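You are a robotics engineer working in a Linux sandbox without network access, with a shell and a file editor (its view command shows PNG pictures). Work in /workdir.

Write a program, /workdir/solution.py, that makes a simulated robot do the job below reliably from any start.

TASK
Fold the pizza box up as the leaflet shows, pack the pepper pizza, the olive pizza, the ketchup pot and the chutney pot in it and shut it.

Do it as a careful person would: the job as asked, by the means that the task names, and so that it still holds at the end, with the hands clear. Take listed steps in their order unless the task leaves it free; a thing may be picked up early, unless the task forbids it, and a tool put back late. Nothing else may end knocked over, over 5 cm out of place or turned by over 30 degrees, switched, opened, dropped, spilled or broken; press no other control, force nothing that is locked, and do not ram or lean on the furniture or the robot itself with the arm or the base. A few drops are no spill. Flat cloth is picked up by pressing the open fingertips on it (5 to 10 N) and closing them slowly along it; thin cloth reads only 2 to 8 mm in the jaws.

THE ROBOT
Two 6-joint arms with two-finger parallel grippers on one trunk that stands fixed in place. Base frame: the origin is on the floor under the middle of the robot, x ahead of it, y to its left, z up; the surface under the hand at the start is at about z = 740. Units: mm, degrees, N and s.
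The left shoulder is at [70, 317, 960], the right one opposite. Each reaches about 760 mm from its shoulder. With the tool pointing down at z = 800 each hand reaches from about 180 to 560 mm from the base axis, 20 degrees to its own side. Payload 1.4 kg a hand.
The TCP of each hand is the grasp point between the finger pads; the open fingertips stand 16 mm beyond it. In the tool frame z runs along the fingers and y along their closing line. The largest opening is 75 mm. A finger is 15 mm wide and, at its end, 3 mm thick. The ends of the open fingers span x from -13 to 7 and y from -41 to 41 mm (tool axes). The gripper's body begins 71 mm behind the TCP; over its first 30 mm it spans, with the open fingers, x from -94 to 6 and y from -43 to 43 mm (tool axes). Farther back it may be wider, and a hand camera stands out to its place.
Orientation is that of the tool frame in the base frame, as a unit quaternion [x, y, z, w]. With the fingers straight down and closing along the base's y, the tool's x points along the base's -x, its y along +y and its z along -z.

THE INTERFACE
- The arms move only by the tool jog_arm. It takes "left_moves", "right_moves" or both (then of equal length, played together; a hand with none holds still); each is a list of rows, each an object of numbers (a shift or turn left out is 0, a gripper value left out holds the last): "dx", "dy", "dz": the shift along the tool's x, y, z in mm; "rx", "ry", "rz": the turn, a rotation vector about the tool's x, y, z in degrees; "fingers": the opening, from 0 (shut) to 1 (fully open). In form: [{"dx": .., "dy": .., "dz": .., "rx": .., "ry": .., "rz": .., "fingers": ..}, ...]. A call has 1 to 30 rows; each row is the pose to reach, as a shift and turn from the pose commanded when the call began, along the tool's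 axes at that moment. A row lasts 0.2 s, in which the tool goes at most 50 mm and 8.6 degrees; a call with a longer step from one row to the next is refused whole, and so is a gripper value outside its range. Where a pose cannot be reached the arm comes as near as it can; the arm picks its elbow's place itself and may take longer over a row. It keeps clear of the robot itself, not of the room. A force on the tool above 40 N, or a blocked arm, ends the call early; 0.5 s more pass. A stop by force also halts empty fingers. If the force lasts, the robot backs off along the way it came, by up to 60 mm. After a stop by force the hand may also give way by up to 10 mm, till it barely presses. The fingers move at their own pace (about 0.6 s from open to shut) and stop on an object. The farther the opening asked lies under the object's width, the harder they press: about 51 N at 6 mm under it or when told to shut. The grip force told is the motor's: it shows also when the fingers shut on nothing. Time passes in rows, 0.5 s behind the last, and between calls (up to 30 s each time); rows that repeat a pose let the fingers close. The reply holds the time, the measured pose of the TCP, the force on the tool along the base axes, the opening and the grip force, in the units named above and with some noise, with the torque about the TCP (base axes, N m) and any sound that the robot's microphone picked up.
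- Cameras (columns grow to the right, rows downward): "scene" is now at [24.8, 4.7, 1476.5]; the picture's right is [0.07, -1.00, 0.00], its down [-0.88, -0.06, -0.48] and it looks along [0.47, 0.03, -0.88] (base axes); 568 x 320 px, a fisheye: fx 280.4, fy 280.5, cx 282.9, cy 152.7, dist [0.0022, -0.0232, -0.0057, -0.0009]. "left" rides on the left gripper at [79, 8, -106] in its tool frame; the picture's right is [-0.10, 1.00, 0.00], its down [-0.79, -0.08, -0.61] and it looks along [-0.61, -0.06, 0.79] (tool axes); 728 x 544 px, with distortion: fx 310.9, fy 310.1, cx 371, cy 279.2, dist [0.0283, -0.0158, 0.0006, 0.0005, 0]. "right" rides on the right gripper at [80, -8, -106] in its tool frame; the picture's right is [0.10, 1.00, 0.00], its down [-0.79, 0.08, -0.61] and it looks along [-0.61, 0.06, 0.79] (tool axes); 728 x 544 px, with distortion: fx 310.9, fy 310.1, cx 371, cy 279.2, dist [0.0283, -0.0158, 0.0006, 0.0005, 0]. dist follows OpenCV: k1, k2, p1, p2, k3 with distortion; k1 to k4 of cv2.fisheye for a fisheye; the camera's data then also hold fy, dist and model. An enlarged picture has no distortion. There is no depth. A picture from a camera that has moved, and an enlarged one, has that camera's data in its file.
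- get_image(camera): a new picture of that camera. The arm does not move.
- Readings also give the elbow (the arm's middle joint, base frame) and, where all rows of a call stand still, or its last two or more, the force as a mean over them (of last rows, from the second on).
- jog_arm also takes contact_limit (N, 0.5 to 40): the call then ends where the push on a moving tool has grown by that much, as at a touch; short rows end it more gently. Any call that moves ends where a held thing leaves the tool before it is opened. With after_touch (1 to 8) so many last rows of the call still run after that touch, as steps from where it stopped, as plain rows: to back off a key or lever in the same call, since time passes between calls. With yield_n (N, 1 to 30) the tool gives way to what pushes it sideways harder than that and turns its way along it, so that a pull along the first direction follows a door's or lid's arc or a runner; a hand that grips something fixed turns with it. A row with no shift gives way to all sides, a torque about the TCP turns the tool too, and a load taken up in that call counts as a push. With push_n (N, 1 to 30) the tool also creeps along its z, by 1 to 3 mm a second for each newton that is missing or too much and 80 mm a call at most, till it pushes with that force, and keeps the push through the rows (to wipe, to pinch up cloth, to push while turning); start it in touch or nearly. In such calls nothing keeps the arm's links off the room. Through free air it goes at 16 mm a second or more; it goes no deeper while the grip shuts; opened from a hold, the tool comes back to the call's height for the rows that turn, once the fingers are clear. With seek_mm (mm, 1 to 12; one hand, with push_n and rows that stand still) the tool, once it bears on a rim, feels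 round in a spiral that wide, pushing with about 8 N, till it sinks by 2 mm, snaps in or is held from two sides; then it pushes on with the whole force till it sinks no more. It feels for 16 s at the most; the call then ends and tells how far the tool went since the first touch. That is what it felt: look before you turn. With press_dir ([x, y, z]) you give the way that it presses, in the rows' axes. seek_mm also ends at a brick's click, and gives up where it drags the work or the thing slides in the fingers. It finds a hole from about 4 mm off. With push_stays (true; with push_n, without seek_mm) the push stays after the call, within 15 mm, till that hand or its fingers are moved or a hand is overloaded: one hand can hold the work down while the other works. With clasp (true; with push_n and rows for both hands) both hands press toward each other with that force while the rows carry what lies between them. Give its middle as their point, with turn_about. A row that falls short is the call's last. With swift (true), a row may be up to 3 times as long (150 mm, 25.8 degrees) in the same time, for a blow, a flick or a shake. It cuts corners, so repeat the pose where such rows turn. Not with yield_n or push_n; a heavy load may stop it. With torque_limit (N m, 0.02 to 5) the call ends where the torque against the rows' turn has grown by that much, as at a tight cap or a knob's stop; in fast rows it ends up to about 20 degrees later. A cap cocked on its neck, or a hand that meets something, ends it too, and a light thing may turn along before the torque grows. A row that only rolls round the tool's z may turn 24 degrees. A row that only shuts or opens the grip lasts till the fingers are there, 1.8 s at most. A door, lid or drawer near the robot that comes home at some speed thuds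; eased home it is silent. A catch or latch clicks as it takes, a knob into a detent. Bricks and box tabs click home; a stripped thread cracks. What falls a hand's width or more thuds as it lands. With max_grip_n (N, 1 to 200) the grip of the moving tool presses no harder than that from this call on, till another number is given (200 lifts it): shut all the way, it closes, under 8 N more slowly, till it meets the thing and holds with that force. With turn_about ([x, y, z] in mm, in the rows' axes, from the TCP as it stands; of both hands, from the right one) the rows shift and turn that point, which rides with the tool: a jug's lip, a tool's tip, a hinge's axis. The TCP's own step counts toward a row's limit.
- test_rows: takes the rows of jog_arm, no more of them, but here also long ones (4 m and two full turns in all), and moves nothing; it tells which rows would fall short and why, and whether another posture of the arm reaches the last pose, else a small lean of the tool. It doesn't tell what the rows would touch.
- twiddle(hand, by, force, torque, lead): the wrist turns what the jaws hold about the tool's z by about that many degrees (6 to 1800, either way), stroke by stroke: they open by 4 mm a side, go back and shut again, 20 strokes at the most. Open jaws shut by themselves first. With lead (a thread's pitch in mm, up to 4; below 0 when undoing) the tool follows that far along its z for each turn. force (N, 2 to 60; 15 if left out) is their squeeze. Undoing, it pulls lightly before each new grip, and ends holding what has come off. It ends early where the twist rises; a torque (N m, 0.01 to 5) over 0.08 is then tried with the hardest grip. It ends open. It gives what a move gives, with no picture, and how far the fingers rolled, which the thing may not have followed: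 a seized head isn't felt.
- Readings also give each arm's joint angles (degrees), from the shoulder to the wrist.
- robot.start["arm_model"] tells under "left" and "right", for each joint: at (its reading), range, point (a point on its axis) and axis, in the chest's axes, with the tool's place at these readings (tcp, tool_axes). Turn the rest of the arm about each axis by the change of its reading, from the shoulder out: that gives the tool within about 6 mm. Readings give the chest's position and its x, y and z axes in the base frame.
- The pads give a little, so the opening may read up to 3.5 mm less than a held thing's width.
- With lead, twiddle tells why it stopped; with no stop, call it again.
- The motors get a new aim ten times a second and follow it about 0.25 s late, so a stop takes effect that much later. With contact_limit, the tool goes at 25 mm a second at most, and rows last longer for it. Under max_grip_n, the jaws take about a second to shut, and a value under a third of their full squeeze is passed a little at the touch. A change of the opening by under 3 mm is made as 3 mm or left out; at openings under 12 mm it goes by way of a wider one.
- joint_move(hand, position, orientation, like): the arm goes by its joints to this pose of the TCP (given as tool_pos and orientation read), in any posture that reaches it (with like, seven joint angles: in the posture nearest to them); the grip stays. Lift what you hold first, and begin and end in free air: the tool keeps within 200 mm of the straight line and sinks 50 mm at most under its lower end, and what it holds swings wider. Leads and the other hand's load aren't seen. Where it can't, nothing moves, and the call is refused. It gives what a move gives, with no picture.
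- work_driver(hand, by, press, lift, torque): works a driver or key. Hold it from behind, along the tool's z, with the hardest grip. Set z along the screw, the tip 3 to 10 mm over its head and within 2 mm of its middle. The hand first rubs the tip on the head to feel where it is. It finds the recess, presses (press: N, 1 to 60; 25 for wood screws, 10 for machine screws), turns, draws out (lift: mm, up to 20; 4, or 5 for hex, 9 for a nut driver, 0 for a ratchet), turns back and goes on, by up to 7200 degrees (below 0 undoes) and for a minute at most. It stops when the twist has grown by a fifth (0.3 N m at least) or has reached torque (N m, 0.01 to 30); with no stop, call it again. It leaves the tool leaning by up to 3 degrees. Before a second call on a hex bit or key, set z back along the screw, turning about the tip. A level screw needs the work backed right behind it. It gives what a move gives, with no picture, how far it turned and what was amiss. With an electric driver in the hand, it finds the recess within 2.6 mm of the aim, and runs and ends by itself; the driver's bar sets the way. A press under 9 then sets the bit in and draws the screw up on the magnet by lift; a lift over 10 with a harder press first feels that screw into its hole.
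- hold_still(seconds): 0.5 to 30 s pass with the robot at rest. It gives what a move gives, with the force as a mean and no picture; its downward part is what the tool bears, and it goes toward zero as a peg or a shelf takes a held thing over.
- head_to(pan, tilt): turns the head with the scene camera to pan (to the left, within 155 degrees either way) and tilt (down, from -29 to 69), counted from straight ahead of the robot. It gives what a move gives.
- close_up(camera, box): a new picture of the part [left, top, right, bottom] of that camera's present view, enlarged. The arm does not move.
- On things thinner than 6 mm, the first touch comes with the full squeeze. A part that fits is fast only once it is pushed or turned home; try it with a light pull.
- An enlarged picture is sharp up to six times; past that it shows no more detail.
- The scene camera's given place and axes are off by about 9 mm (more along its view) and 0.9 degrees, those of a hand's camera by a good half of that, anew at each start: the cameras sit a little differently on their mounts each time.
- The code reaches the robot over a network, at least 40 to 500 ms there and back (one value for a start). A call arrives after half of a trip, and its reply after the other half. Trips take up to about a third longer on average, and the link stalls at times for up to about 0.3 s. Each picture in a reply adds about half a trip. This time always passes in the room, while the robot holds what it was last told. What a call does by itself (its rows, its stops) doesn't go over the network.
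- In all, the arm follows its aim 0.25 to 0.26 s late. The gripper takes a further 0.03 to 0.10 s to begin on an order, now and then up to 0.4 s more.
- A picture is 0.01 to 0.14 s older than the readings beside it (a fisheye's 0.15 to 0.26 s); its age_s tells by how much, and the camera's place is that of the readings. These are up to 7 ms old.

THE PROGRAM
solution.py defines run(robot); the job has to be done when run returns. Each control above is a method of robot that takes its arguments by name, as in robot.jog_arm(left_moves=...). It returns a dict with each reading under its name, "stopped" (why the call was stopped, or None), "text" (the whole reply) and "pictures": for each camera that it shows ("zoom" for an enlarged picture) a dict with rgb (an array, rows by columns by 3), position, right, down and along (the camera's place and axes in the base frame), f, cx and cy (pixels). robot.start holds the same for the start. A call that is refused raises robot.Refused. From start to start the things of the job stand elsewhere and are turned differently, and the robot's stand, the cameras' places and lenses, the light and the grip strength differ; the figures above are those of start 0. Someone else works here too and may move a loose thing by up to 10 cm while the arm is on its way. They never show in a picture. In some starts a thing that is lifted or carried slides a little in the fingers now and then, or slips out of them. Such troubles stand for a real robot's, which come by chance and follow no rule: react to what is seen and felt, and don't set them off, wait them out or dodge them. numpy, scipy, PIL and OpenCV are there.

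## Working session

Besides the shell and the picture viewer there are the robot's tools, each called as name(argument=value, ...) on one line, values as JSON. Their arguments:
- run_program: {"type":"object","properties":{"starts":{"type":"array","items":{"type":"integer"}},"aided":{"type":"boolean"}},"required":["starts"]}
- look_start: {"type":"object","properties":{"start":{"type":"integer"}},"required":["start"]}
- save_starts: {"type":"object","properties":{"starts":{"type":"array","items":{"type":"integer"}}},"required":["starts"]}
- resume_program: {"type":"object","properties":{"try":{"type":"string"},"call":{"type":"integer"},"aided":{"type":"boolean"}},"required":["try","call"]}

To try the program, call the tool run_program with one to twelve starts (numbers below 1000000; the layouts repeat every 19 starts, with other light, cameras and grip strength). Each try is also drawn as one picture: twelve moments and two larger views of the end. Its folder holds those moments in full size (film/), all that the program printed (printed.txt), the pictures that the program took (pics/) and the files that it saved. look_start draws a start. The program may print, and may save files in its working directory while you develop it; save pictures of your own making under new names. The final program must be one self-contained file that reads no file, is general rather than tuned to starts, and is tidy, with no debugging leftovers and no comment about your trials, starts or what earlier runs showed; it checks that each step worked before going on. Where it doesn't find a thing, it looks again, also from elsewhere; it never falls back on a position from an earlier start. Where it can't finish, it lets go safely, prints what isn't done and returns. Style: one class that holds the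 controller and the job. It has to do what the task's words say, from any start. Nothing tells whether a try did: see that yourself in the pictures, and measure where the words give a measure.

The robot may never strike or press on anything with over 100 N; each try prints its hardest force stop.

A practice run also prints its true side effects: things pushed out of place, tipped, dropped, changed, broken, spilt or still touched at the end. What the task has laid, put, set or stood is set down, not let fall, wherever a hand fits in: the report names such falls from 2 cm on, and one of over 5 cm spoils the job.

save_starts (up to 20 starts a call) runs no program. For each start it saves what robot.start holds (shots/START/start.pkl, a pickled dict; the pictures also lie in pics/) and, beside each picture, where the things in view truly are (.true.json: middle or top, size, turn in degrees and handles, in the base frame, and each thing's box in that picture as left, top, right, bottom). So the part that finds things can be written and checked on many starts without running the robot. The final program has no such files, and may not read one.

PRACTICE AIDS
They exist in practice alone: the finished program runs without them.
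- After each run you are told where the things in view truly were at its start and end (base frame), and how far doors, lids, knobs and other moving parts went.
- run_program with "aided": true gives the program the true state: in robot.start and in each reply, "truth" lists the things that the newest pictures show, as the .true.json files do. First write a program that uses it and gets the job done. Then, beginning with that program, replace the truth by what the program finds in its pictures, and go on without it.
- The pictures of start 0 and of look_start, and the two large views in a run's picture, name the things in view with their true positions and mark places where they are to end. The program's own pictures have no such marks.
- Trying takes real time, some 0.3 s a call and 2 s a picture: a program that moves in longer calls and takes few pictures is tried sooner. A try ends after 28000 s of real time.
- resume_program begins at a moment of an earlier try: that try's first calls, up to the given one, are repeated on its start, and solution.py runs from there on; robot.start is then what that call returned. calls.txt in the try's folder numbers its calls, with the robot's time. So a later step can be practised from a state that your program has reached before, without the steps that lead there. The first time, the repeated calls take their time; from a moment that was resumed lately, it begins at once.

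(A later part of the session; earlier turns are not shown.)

View /workdir/tmp/a.png

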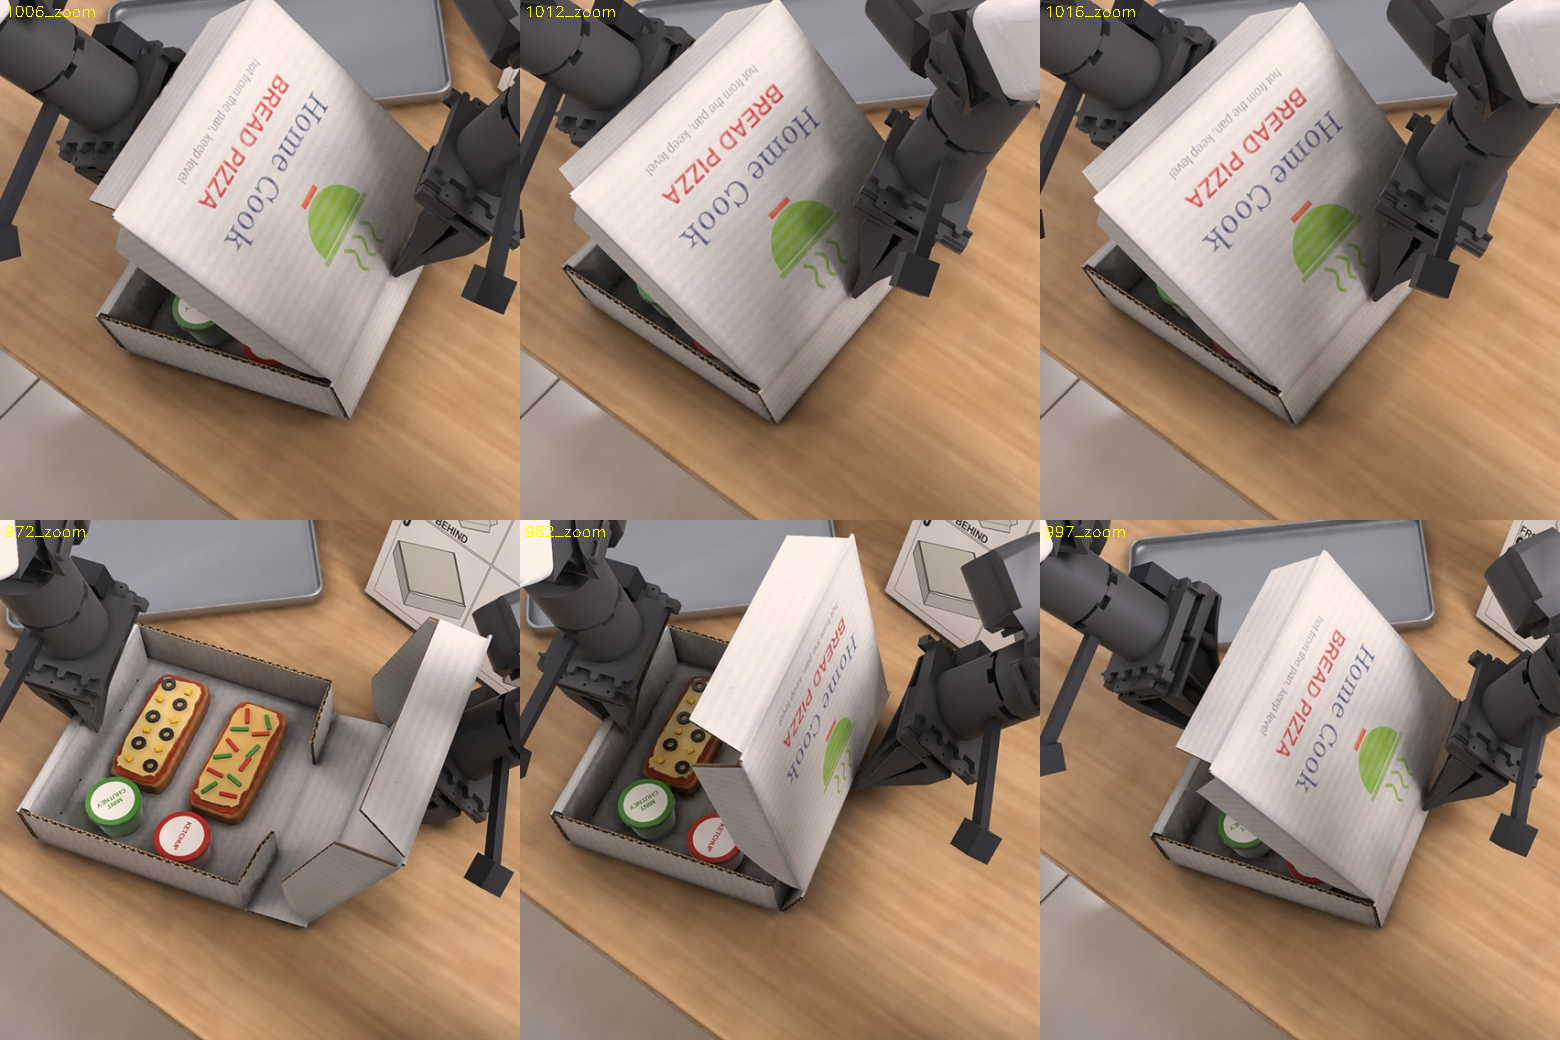

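```bash
cd /workdir; cat src/a_head.py src/b_arm.py
```

```text
"""Folds a pizza box from its flat blank, packs two pizzas and two pots into it and shuts it.

Lengths are mm and angles degrees. The box frame has its origin on the table under the middle of the
base, x toward the box's right side, y toward its lid and z up.
"""
import itertools
import re

import cv2
import numpy as np
from scipy.ndimage import map_coordinates
from scipy.optimize import least_squares
from scipy.spatial.transform import Rotation

HANDS = ('left', 'right')
OTHER = {'left': 'right', 'right': 'left'}
TABLE = 740.0
X, Y, Z = np.eye(3)

# The arms: six joints each, the left one mirrored.
MIRROR = {'left': -1, 'right': 1}
JOINT_MIN = np.array([-148.0, -88, 24, -88, 2, -118])
JOINT_MAX = np.array([173.0, 118, 175, 88, 178, 118])
STIFFNESS = np.array([300.0, 380, 300, 13, 14, 11])  # N m / rad
UPPER_ARM, FOREARM, WRIST, ELBOW_BEND = 264.0, 252.3, 73.8, 13.77
WRIST_TO_TCP = np.array([44.0, 0, 166.5])
OPEN, TIP = 75.0, 16.0
PARKED = np.array([-75.0, 0, 95, 85, 90, 0])
PLATFORM = np.array([[-120.0, -395, 797], [167, 395, 885]])
# Balls that fill a finger (x, y beyond its pad, z, radius) and the rest of the hand (x, y, z, radius).
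FINGER_BALLS = np.array([[0, 3, 0, 4], [-18, 3, 0, 4], [-2, 7, -19, 8], [-36, 7, -19, 8], [-8, 14, -44, 14],
                         [-40, 14, -44, 14], [-72, 14, -44, 14], [-15, 16, -66, 20], [-72, 16, -66, 20.0]])
HAND_BALLS = np.array([[-44, 0, -88, 45], [-44, 0, -125, 38], [-44, 0, -166, 42], [82, 0, -115, 26],
                       [42, 0, -125, 16], [5, 0, -130, 16.0]])
LINK_RADII = np.array([36.0, 40, 42, 38, 38, 40, 48, 52, 45, 45])


def mirrored(outline):
    return [(-x, y) for x, y in outline[::-1]]


def symmetric(half):
    return half + mirrored(half)


# The blank. Each panel: its parent, a point on its crease, the axis it folds about, its outline.
PANELS = {
    'base': (None, None, None, symmetric([(101.6, -96.6), (101.6, 96.6)])),
    'front wall': ('base', (0, -96.6), -X, symmetric([(102.4, -146.6), (102.4, -96.6)])),
    'wall top': ('front wall', (0, -146.6), -X, symmetric([(98, -153.3), (98, -146.6)])),
    'inner wall': ('wall top', (0, -153.3), -X, symmetric(
        [(37.6, -199.3), (40.7, -202.6), (71.2, -202.6), (73.7, -199.3), (94.9, -199.3), (97.7, -153.3)])),
    'back wall': ('base', (0, 96.6), X, symmetric([(101.5, 96.6), (101.5, 146.7)])),
    'lid': ('back wall', (0, 146.7), X, symmetric([(97.1, 146.7), (97.1, 329.5)])),
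    'flap': ('lid', (0, 329.5), X, symmetric([(92, 329.5), (80.3, 371.4)])),
}
SIDES = {'right': 1, 'left': -1}
for _side, _sign in SIDES.items():
    _flip = list if _sign > 0 else mirrored
    PANELS.update({
        f'{_side} side': ('base', (_sign * 101.6, 0), -_sign * Y, _flip(
            [(101.6, -93.1), (151.5, -93.1), (151.5, 93.1), (101.6, 93.1)])),
        f'{_side} front ear': (f'{_side} side', (0, -93.1), -X, _flip(
            [(104.8, -93.1), (104.8, -151.8), (138.3, -151.8), (148.8, -133), (148.8, -93.1)])),
        f'{_side} back ear': (f'{_side} side', (0, 93.1), X, _flip(
            [(105, 93.1), (149.2, 93.1), (149.2, 130), (139.3, 149.5), (105, 149.5)])),
        f'{_side} wing': ('lid', (_sign * 97.1, 0), -_sign * Y, _flip(
            [(97.1, 153), (104.8, 154.2), (112.9, 159.3), (122, 168.8), (131.2, 182), (139.3, 198.3),
             (139.3, 306), (97.1, 322.8)])),
    })
SLOT = [(37.2, -92), (74.5, -92), (74.5, -87), (37.2, -87)]
CARD = 3.0
# What goes into the box, and where; the tray that it comes on.
PLACES = {'pepper pizza': (-30, 42), 'olive pizza': (-30, -34), 'ketchup pot': (60, 42), 'chutney pot': (60, -34)}
SIZES = {'pizza': (114, 52, 22), 'pot': (46, 46, 32), 'tray': (150, 300, 14)}
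FLOOR = 4.0
# What has to lie on the table.
BORNE = np.array([[-85, -96, 0], [85, -96, 0], [-85, 150, 0], [85, 150, 0], [-30, 330, 0], [30, 330, 0.0]])


def vec(*values):
    return np.array(values, float)


def unit(v):
    return v / np.linalg.norm(v, axis=-1, keepdims=True)


def turn(vector):
    """Rotation matrices of rotation vectors in degrees."""
    v = np.radians(np.asarray(vector, float))
    return Rotation.from_rotvec(v.reshape(-1, 3)).as_matrix().reshape(v.shape + (3,))


def turn_vector(matrix):
    return np.degrees(Rotation.from_matrix(matrix.reshape(-1, 3, 3)).as_rotvec()).reshape(matrix.shape[:-1])


def about(axis, angle):
    """Rotation matrices about the axis number 0, 1 or 2."""
    a = np.radians(angle)
    m = np.zeros(np.shape(a) + (3, 3))
    i, j = (axis + 1) % 3, (axis + 2) % 3
    m[..., axis, axis] = 1
    m[..., i, i] = m[..., j, j] = np.cos(a)
    m[..., j, i] = np.sin(a)
    m[..., i, j] = -m[..., j, i]
    return m


def apply(matrix, v):
    return (matrix @ np.asarray(v, float)[..., None])[..., 0]


def cos_sin(angle):
    return np.cos(np.radians(angle)), np.sin(np.radians(angle))


def inside(outline, points):
    a = np.asarray(outline, float)
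    b = np.roll(a, -1, 0)
    x, y = points[..., :1], points[..., 1:2]
    crossing = a[:, 0] + (y - a[:, 1]) * (b[:, 0] - a[:, 0]) / (b[:, 1] - a[:, 1] + 1e-12)
    return (((a[:, 1] > y) != (b[:, 1] > y)) & (x < crossing)).sum(-1) % 2 == 1


def box_distance(points, low, high):
    """Signed distance from an upright box."""
    d = np.maximum(low - points, points - high)
    return np.linalg.norm(np.maximum(d, 0), axis=-1) + np.minimum(d.max(-1), 0)


class Trouble(Exception):
    """A step did not work out."""


class PizzaBoxJob:
    """The controller of both arms and the job."""

    def __init__(self, robot):
        self.robot = robot
        self.reading = robot.start
        self.aim = {hand: self.read_pose(hand) for hand in HANDS}
        self.heard = ''
        self.adrift = {hand: True for hand in HANDS}
        self.opening = {hand: OPEN for hand in HANDS}
        self.offsets = {hand: np.zeros(6) for hand in HANDS}
        self.trim = {hand: np.zeros(6) for hand in HANDS}
        self.mounts = {camera: np.zeros(6) for camera in HANDS + ('scene',)}
        self.random = np.random.default_rng(0)
        self.box = None
        self.angles = {name: 0.0 for name in PANELS if name != 'base'}
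        self.obstacles = {}
        self.things = {}
        self.rim = self.rim_points()

    # ---------------------------------------------------------------- kinematics

    @staticmethod
    def chain(hand, q):
        """The TCP, the tool's axes, and the shoulder, elbow, wrist and roll joints at the joint angles q."""
        s = MIRROR[hand]
        frame = about(2, s * q[..., 0])
        joints = [vec(60, -300 * s, 960) + 20 * frame[..., 0]]
        pitches = np.cumsum(q[..., 1:4], -1) - [0, ELBOW_BEND, 0]
        for i, length in enumerate((UPPER_ARM, FOREARM, WRIST)):
            link = frame @ about(1, pitches[..., i])
            joints.append(joints[-1] + length * link[..., 2])
        axes = link @ about(0, s * (q[..., 4] - 90)) @ about(2, s * q[..., 5])
        return joints[-1] + axes @ WRIST_TO_TCP, axes, joints

    @staticmethod
    def solve(hand, position, axes):
        """The joint angles for a pose of the TCP; out of reach, the arm is stretched toward it."""
        s = MIRROR[hand]
        w = position - axes @ WRIST_TO_TCP - vec(60, -300 * s, 960)
        swing = np.degrees(np.arctan2(w[..., 1], w[..., 0]))
        m = about(2, -swing) @ axes
        pitch = np.degrees(np.arctan2(m[..., 0, 2], m[..., 2, 2])) % 360
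        yaw = np.degrees(np.arcsin(np.clip(-m[..., 1, 2], -1, 1)))
        n = about(0, -yaw) @ about(1, -pitch) @ m
        roll = np.degrees(np.arctan2(n[..., 1, 0], n[..., 0, 0]))
        c, sn = cos_sin(pitch)
        r, z = np.hypot(w[..., 0], w[..., 1]) - 20 - WRIST * sn, w[..., 2] - WRIST * c
        bend = np.arccos(np.clip((r * r + z * z - UPPER_ARM ** 2 - FOREARM ** 2) / (2 * UPPER_ARM * FOREARM), -1, 1))
        shoulder = np.degrees(np.arctan2(r, z) - np.arctan2(FOREARM * np.sin(bend), UPPER_ARM + FOREARM * np.cos(bend)))
        elbow = np.degrees(bend) + ELBOW_BEND
        return np.stack([s * swing, shoulder, elbow, pitch - shoulder - elbow, 90 + s * yaw, s * roll], -1)

    def joint_margin(self, hand, q):
        q = q - self.offsets[hand]
        return np.minimum(q - JOINT_MIN, JOINT_MAX - q).min(-1)

    def read_pose(self, hand):
        return vec(*self.reading[hand + '_tool_pos']), Rotation.from_quat(self.reading[hand + '_orientation']).as_matrix()

    def joints(self, hand):
        """The true joint angles, by the readings and the calibration."""
        return self.solve(hand, *self.read_pose(hand)) + self.offsets[hand]

    def aimed_joints(self, hand):
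        return self.solve(hand, *self.aim[hand]) + self.offsets[hand] - self.trim[hand]

    def pose(self, hand):
        return self.chain(hand, self.joints(hand))[:2]

    def force(self, hand):
        return vec(*self.reading[hand + '_contact_force'])

    def spring(self, hand, q, point, force):
        """How far the soft joints must be aimed past q for a point of the tool to push with this force."""
        position, axes, _ = self.chain(hand, q + np.vstack([np.zeros(6), 0.01 * np.eye(6)]))
        moved = position + axes @ point
        torque = (moved[1:] - moved[0]) @ force / np.radians(0.01) / 1000
        return np.clip(np.degrees(torque / STIFFNESS), -9.5, 9.5)

    # ---------------------------------------------------------------- motion

    def call(self, control, **arguments):
        reply = getattr(self.robot, control)(**arguments)
        if 'left_tool_pos' in reply:
            self.reading = reply
        self.heard += str(reply.get('heard', ''))
        return reply

    def play(self, paths, **options):
        """Plays rows of true joint angles and opening (7 numbers each), for one hand or for both together.
        Gives why it ended early, or None, and the number of rows that are done."""
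        count = max(len(path) for path in paths.values())
        for first in range(0, count, 30):
            moves, ends = {}, {}
            for hand, path in paths.items():
                rows = np.asarray(path)[np.minimum(np.arange(first, min(first + 30, count)), len(path) - 1)]
                position, axes, _ = self.chain(hand, rows[:, :6] - self.offsets[hand] + self.trim[hand])
                origin, frame = self.aim[hand]
                values = np.c_[(position - origin) @ frame, turn_vector(frame.T @ axes), np.clip(rows[:, 6] / OPEN, 0, 1)]
                moves[hand + '_moves'] = [dict(zip(('dx', 'dy', 'dz', 'rx', 'ry', 'rz', 'fingers'), row))
                                          for row in values.tolist()]
                ends[hand] = (position[-1], axes[-1]), rows[-1, 6]
                self.adrift[hand] |= np.diff(np.r_[self.opening[hand], rows[:, 6]]).max() > 0.5
            reply = self.call('jog_arm', **moves, **options)
            short = [f'{key}: {reply[key]}' for key in reply if 'hand out of reach' in key]
            stopped = reply['stopped'] or ''.join(short)
            for hand, (aim, opening) in ends.items():
                self.aim[hand] = self.read_pose(hand) if stopped else aim
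                self.opening[hand] = opening
                self.adrift[hand] |= bool(short)
            if stopped:
                row = re.search(r'row (\d+)', stopped)
                return stopped, first + (int(row[1]) if row else 0)
        return None, count

    def anchor(self, hand):
        """Makes sure of the commanded pose, from which the rows count: letting go of a thing shifts it."""
        if not self.adrift[hand]:
            return
        position, axes = self.read_pose(hand)
        try:
            self.call('joint_move', hand=hand, position=position.tolist(), like=self.reading[hand + '_joint angles'],
                      orientation=Rotation.from_matrix(axes).as_quat().tolist())
            self.adrift[hand], self.aim[hand] = False, (position, axes)
        except self.robot.Refused:
            pass

    def rows_through(self, hand, waypoints, step=45.0, spin=8.0):
        """Rows from the present aim through the waypoints, straight in the joints between them."""
        rows = [np.r_[self.aimed_joints(hand), self.opening[hand]]]
        for waypoint in waypoints:
            for count in itertools.count(1):
                part = np.linspace(rows[-1], waypoint, count + 1)
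                position, axes, _ = self.chain(hand, part[:, :6])
                turns = np.linalg.norm(turn_vector(axes[:-1].transpose(0, 2, 1) @ axes[1:]), axis=1)
                if np.linalg.norm(np.diff(position, axis=0), axis=1).max() <= step and turns.max() <= spin:
                    break
            rows += list(part[1:])
        return rows[1:]

    def waypoint(self, hand, place, axes, opening=None, finger=0, force=(0, 0, 0)):
        """Joint angles and opening that put a fingertip (-1, 1, or 0 for between them) at a place, pushing."""
        opening = self.opening[hand] if opening is None else opening
        point = vec(0, finger * opening / 2, TIP)
        q = self.solve(hand, place - axes @ point, axes)
        return np.r_[q + self.spring(hand, q, point, vec(*force)), opening]

    def fingertip(self, hand, finger=0):
        position, axes = self.pose(hand)
        return position + axes @ vec(0, finger * self.reading[hand + '_grip_width'] / 2, TIP)

    def move(self, waypoints, step=12.0, rest=0, holding=False, **options):
        """Moves each hand through its waypoints; a stop by force is trouble. Tells whether a hold has lasted."""
        paths = {hand: self.rows_through(hand, points, step) for hand, points in waypoints.items()}
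        paths = {hand: path + path[-1:] * rest for hand, path in paths.items()}
        for _ in range(3):
            stopped, done = self.play(paths, **options)
            if not stopped or holding and 'left the tool' in stopped:
                return not stopped
            if 'left the tool' not in stopped and 'out of reach' not in stopped:
                break
            paths = {hand: self.rows_through(hand, path[done:] or path[-1:]) for hand, path in paths.items()}
        raise Trouble(f'the arm was stopped: {stopped}')

    def bear_down(self, hand, row, finger, force):
        """Trims the aim till the fingertip presses down with this force."""
        for _ in range(3):
            lacking = force - self.force(hand)[2]
            if abs(lacking) < 3.5:
                break
            self.trim[hand] = self.trim[hand] + self.spring(hand, row[:6], vec(0, finger * row[6] / 2, TIP), -np.clip(lacking, -10, 10) * Z)
            self.move({hand: [row]})

    def settle(self, hand, goal, step=20.0):
        """Goes to a waypoint in free air and trims the aim till the joints have got there."""
        self.anchor(hand)
        self.move({hand: [goal]}, step)
        for _ in range(6):
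            lacking = goal[:6] - self.joints(hand)
            self.trace(hand, lacking, self.chain(hand, goal[:6])[0] - self.pose(hand)[0])
            if np.linalg.norm(self.chain(hand, goal[:6])[0] - self.pose(hand)[0]) < 1.5 and abs(lacking).max() < 1.2:
                break
            self.trim[hand] = np.clip(self.trim[hand] + 0.8 * lacking, -3, 3)
            self.move({hand: [goal]})

    # ---------------------------------------------------------------- keeping clear

    @staticmethod
    def hand_balls(opening):
        fingers = FINGER_BALLS + [0, opening / 2, 0, 0]
        return np.vstack([fingers, fingers * [1, -1, 1, 1], HAND_BALLS])

    def arm_balls(self, hand, q, opening):
        """Middles and radii of balls that fill the hand and the arm."""
        position, axes, (shoulder, elbow, wrist, roll) = self.chain(hand, q)
        balls = self.hand_balls(opening)
        across = unit(np.cross(wrist - elbow, elbow - shoulder))
        knee = elbow + 58 * np.cross(across, wrist - elbow) / FOREARM + 14 * (wrist - elbow) / FOREARM
        links = [roll + 62 * np.cross(across, roll - wrist) / WRIST, (wrist + roll) / 2, wrist, 0.75 * wrist + 0.25 * knee,
                 (wrist + knee) / 2, 0.25 * wrist + 0.75 * knee, knee, elbow, (2 * elbow + shoulder) / 3, (elbow + 2 * shoulder) / 3]
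        middles = position[..., None, :] + balls[:, :3] @ np.swapaxes(axes, -1, -2)
        return np.concatenate([middles, np.stack(links, -2)], -2), np.r_[balls[:, 3], LINK_RADII]

    def room_distance(self, points):
        """Distance from the platform, the leaflet and whatever else stands on the table."""
        distance = box_distance(points, *PLATFORM)
        for origin, yaw, low, high, lean in self.obstacles.values():
            local = (points - origin) @ about(2, yaw)
            d = box_distance(local, low, high)
            if lean:
                c, s = cos_sin(lean)
                d = np.maximum(d, local[..., 2] * s - (local[..., 1] - low[1]) * c)
            distance = np.minimum(distance, d)
        return distance

    def things_distance(self, points, skip=(), things=None):
        """Distance from the tray, the pizzas and the pots."""
        distance = np.full(points.shape[:-1], 1e3)
        for name, pose in (things or self.things).items():
            if name not in skip:
                size = vec(*SIZES[name.split()[-1]])
                origin, frame = self.box_frame(pose)
                local = (points - origin) @ frame
                if name.endswith('pot'):
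                    local[..., 0], local[..., 1] = np.hypot(local[..., 0], local[..., 1]), 0
                distance = np.minimum(distance, box_distance(local, size * [-0.5, -0.5, 0], size * [0.5, 0.5, 1] + FLOOR * Z * (name != 'tray')))
        return distance

    def card_distance(self, points, angles, skip=()):
        """Distance of points in the box frame from the box's panels."""
        distance = np.full(points.shape[:-1], 1e3)
        for name, (axes, shift) in self.panel_frames(angles).items():
            if name not in skip:
                outline = np.array(PANELS[name][3])
                low, high = np.r_[outline.min(0), 0], np.r_[outline.max(0), CARD]
                distance = np.minimum(distance, box_distance((points - shift) @ axes, low, high))
        return distance

    @staticmethod
    def gap(first, second):
        """The least distance between two sets of balls."""
        (a, ra), (b, rb) = first, second
        squares = (a * a).sum(-1)[..., :, None] + (b * b).sum(-1)[..., None, :] - 2 * a @ np.swapaxes(b, -1, -2)
        return (np.sqrt(np.maximum(squares, 0)) - ra[:, None] - rb).min((-1, -2))

    def clearance(self, hand, q, opening):
        """How far the arm stays from everything at these joint angles, beyond what the other arm needs."""
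        middles, radii = self.arm_balls(hand, q, opening)
        other = self.arm_balls(OTHER[hand], self.joints(OTHER[hand]), self.opening[OTHER[hand]])
        distance = np.minimum(self.room_distance(middles), np.minimum(self.things_distance(middles), middles[..., 2] - TABLE) - 12)
        if self.box is None:
            distance = np.minimum(distance, middles[..., 2] - TABLE - 100)
        else:
            distance = np.minimum(distance, self.card_distance(self.in_box(middles), self.angles) - 12)
        return np.minimum((distance - radii).min(-1), self.gap((middles, radii), other) - 25)

    def route(self, hand, goal, opening):
        """Waypoints through free air to the goal's joint angles."""
        ends = np.array([self.aimed_joints(hand), goal])
        width = max(opening, self.opening[hand])
        at_ends = self.clearance(hand, ends, width)
        places = self.chain(hand, ends)[0]
        shares = np.linspace(0, 1, 9)[1:, None]

        def shortfalls(vias):
            corners = np.concatenate([np.tile(ends[0], (len(vias), 1, 1)), vias, np.tile(goal, (len(vias), 1, 1))], 1)
            steps = np.diff(corners, axis=1)
            q = corners[:, :-1, None] + steps[:, :, None] * shares
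            away = np.linalg.norm(self.chain(hand, q)[0][..., None, :] - places, axis=-1)
            wanted = np.minimum((at_ends - 3 + 0.2 * away).min(-1), 30)
            return np.maximum(wanted - self.clearance(hand, q, width), 0), np.linalg.norm(steps, axis=-1)

        best = ends[0] + (goal - ends[0]) * vec(0.2, 0.5, 0.8)[:, None]
        if shortfalls(best[None])[0].max() == 0:
            return [goal]
        for number in range(24):
            noise = self.random.normal(size=(30, 3, 6)) + self.random.normal(size=(30, 1, 6))
            vias = best + noise * [8, 10, 12, 14, 10, 10] * self.random.uniform(0.1, 1.3, (30, 1, 1))
            vias[0], vias[1:8, :, 1] = best, vias[1:8, :, 1] - (15 if number == 0 else 0)
            vias = np.clip(vias, JOINT_MIN + self.offsets[hand] + 4, JOINT_MAX + self.offsets[hand] - 4)
            lacking, lengths = shortfalls(vias)
            worst = lacking.max((1, 2))
            chosen = np.argmin(30 * worst + (lacking.mean(2) * lengths).sum(1) + lengths.sum(1))
            best = vias[chosen]
            if worst[chosen] < number / 4:
                break
        if worst[chosen] > 20:
            raise Trouble(f'no free way for the {hand} arm')
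        return list(best) + [goal]

    def travel(self, hand, goal, rest=0):
        """Goes through free air to a waypoint."""
        self.trim[hand] = np.zeros(6)
        self.anchor(hand)
        self.move({hand: [np.r_[q, goal[6]] for q in self.route(hand, goal[:6], goal[6])]}, 45, rest)

    def park(self, *hands):
        for hand in hands:
            if abs(self.aimed_joints(hand) - PARKED).max() > 8:
                self.travel(hand, np.r_[PARKED, OPEN])

    # ---------------------------------------------------------------- the box's shape

    def box_frame(self, box=None):
        box = self.box if box is None else box
        return np.concatenate([box[..., :2], np.full(box.shape[:-1] + (1,), TABLE)], -1), about(2, box[..., 2])

    def in_box(self, points):
        origin, axes = self.box_frame()
        return (points - origin) @ axes

    def in_room(self, points):
        origin, axes = self.box_frame()
        return origin + np.asarray(points, float) @ axes.T

    @staticmethod
    def panel_frames(angles):
        """For each panel, the turn and shift that take it from the flat blank to its folded place."""
        frames = {'base': (np.eye(3), np.zeros(3))}
        for name, (parent, crease, axis, _) in PANELS.items():
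            if parent:
                axes, shift = frames[parent]
                pivot, fold = vec(*crease, CARD / 2), turn(axis * angles[name])
                frames[name] = axes @ fold, shift + axes @ (pivot - fold @ pivot)
        return frames

    @staticmethod
    def rim_points(spacing=5.0):
        """Points along the cut edges of the flat blank: their panels, places and outward directions."""
        names, places, outward = [], [], []
        loops = [(name, panel[3], 1) for name, panel in PANELS.items()] + [('base', SLOT, -1), ('base', mirrored(SLOT), -1)]
        for name, outline, sign in loops:
            for a, b in zip(np.array(outline), np.roll(outline, -1, 0)):
                count = max(1, int(np.linalg.norm(b - a) / spacing))
                points = a + (b - a) * (np.arange(count)[:, None] + 0.5) / count
                normal = sign * unit(b - a)[::-1] * [1, -1]
                joined = np.any([inside(panel[3], points + 0.7 * normal) for other, panel in PANELS.items() if other != name], 0)
                for point in points[~joined]:
                    names.append(name)
                    places.append(np.r_[point, CARD / 2])
                    outward.append(np.r_[normal, 0])
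        return np.array(names), np.array(places), np.array(outward)
```

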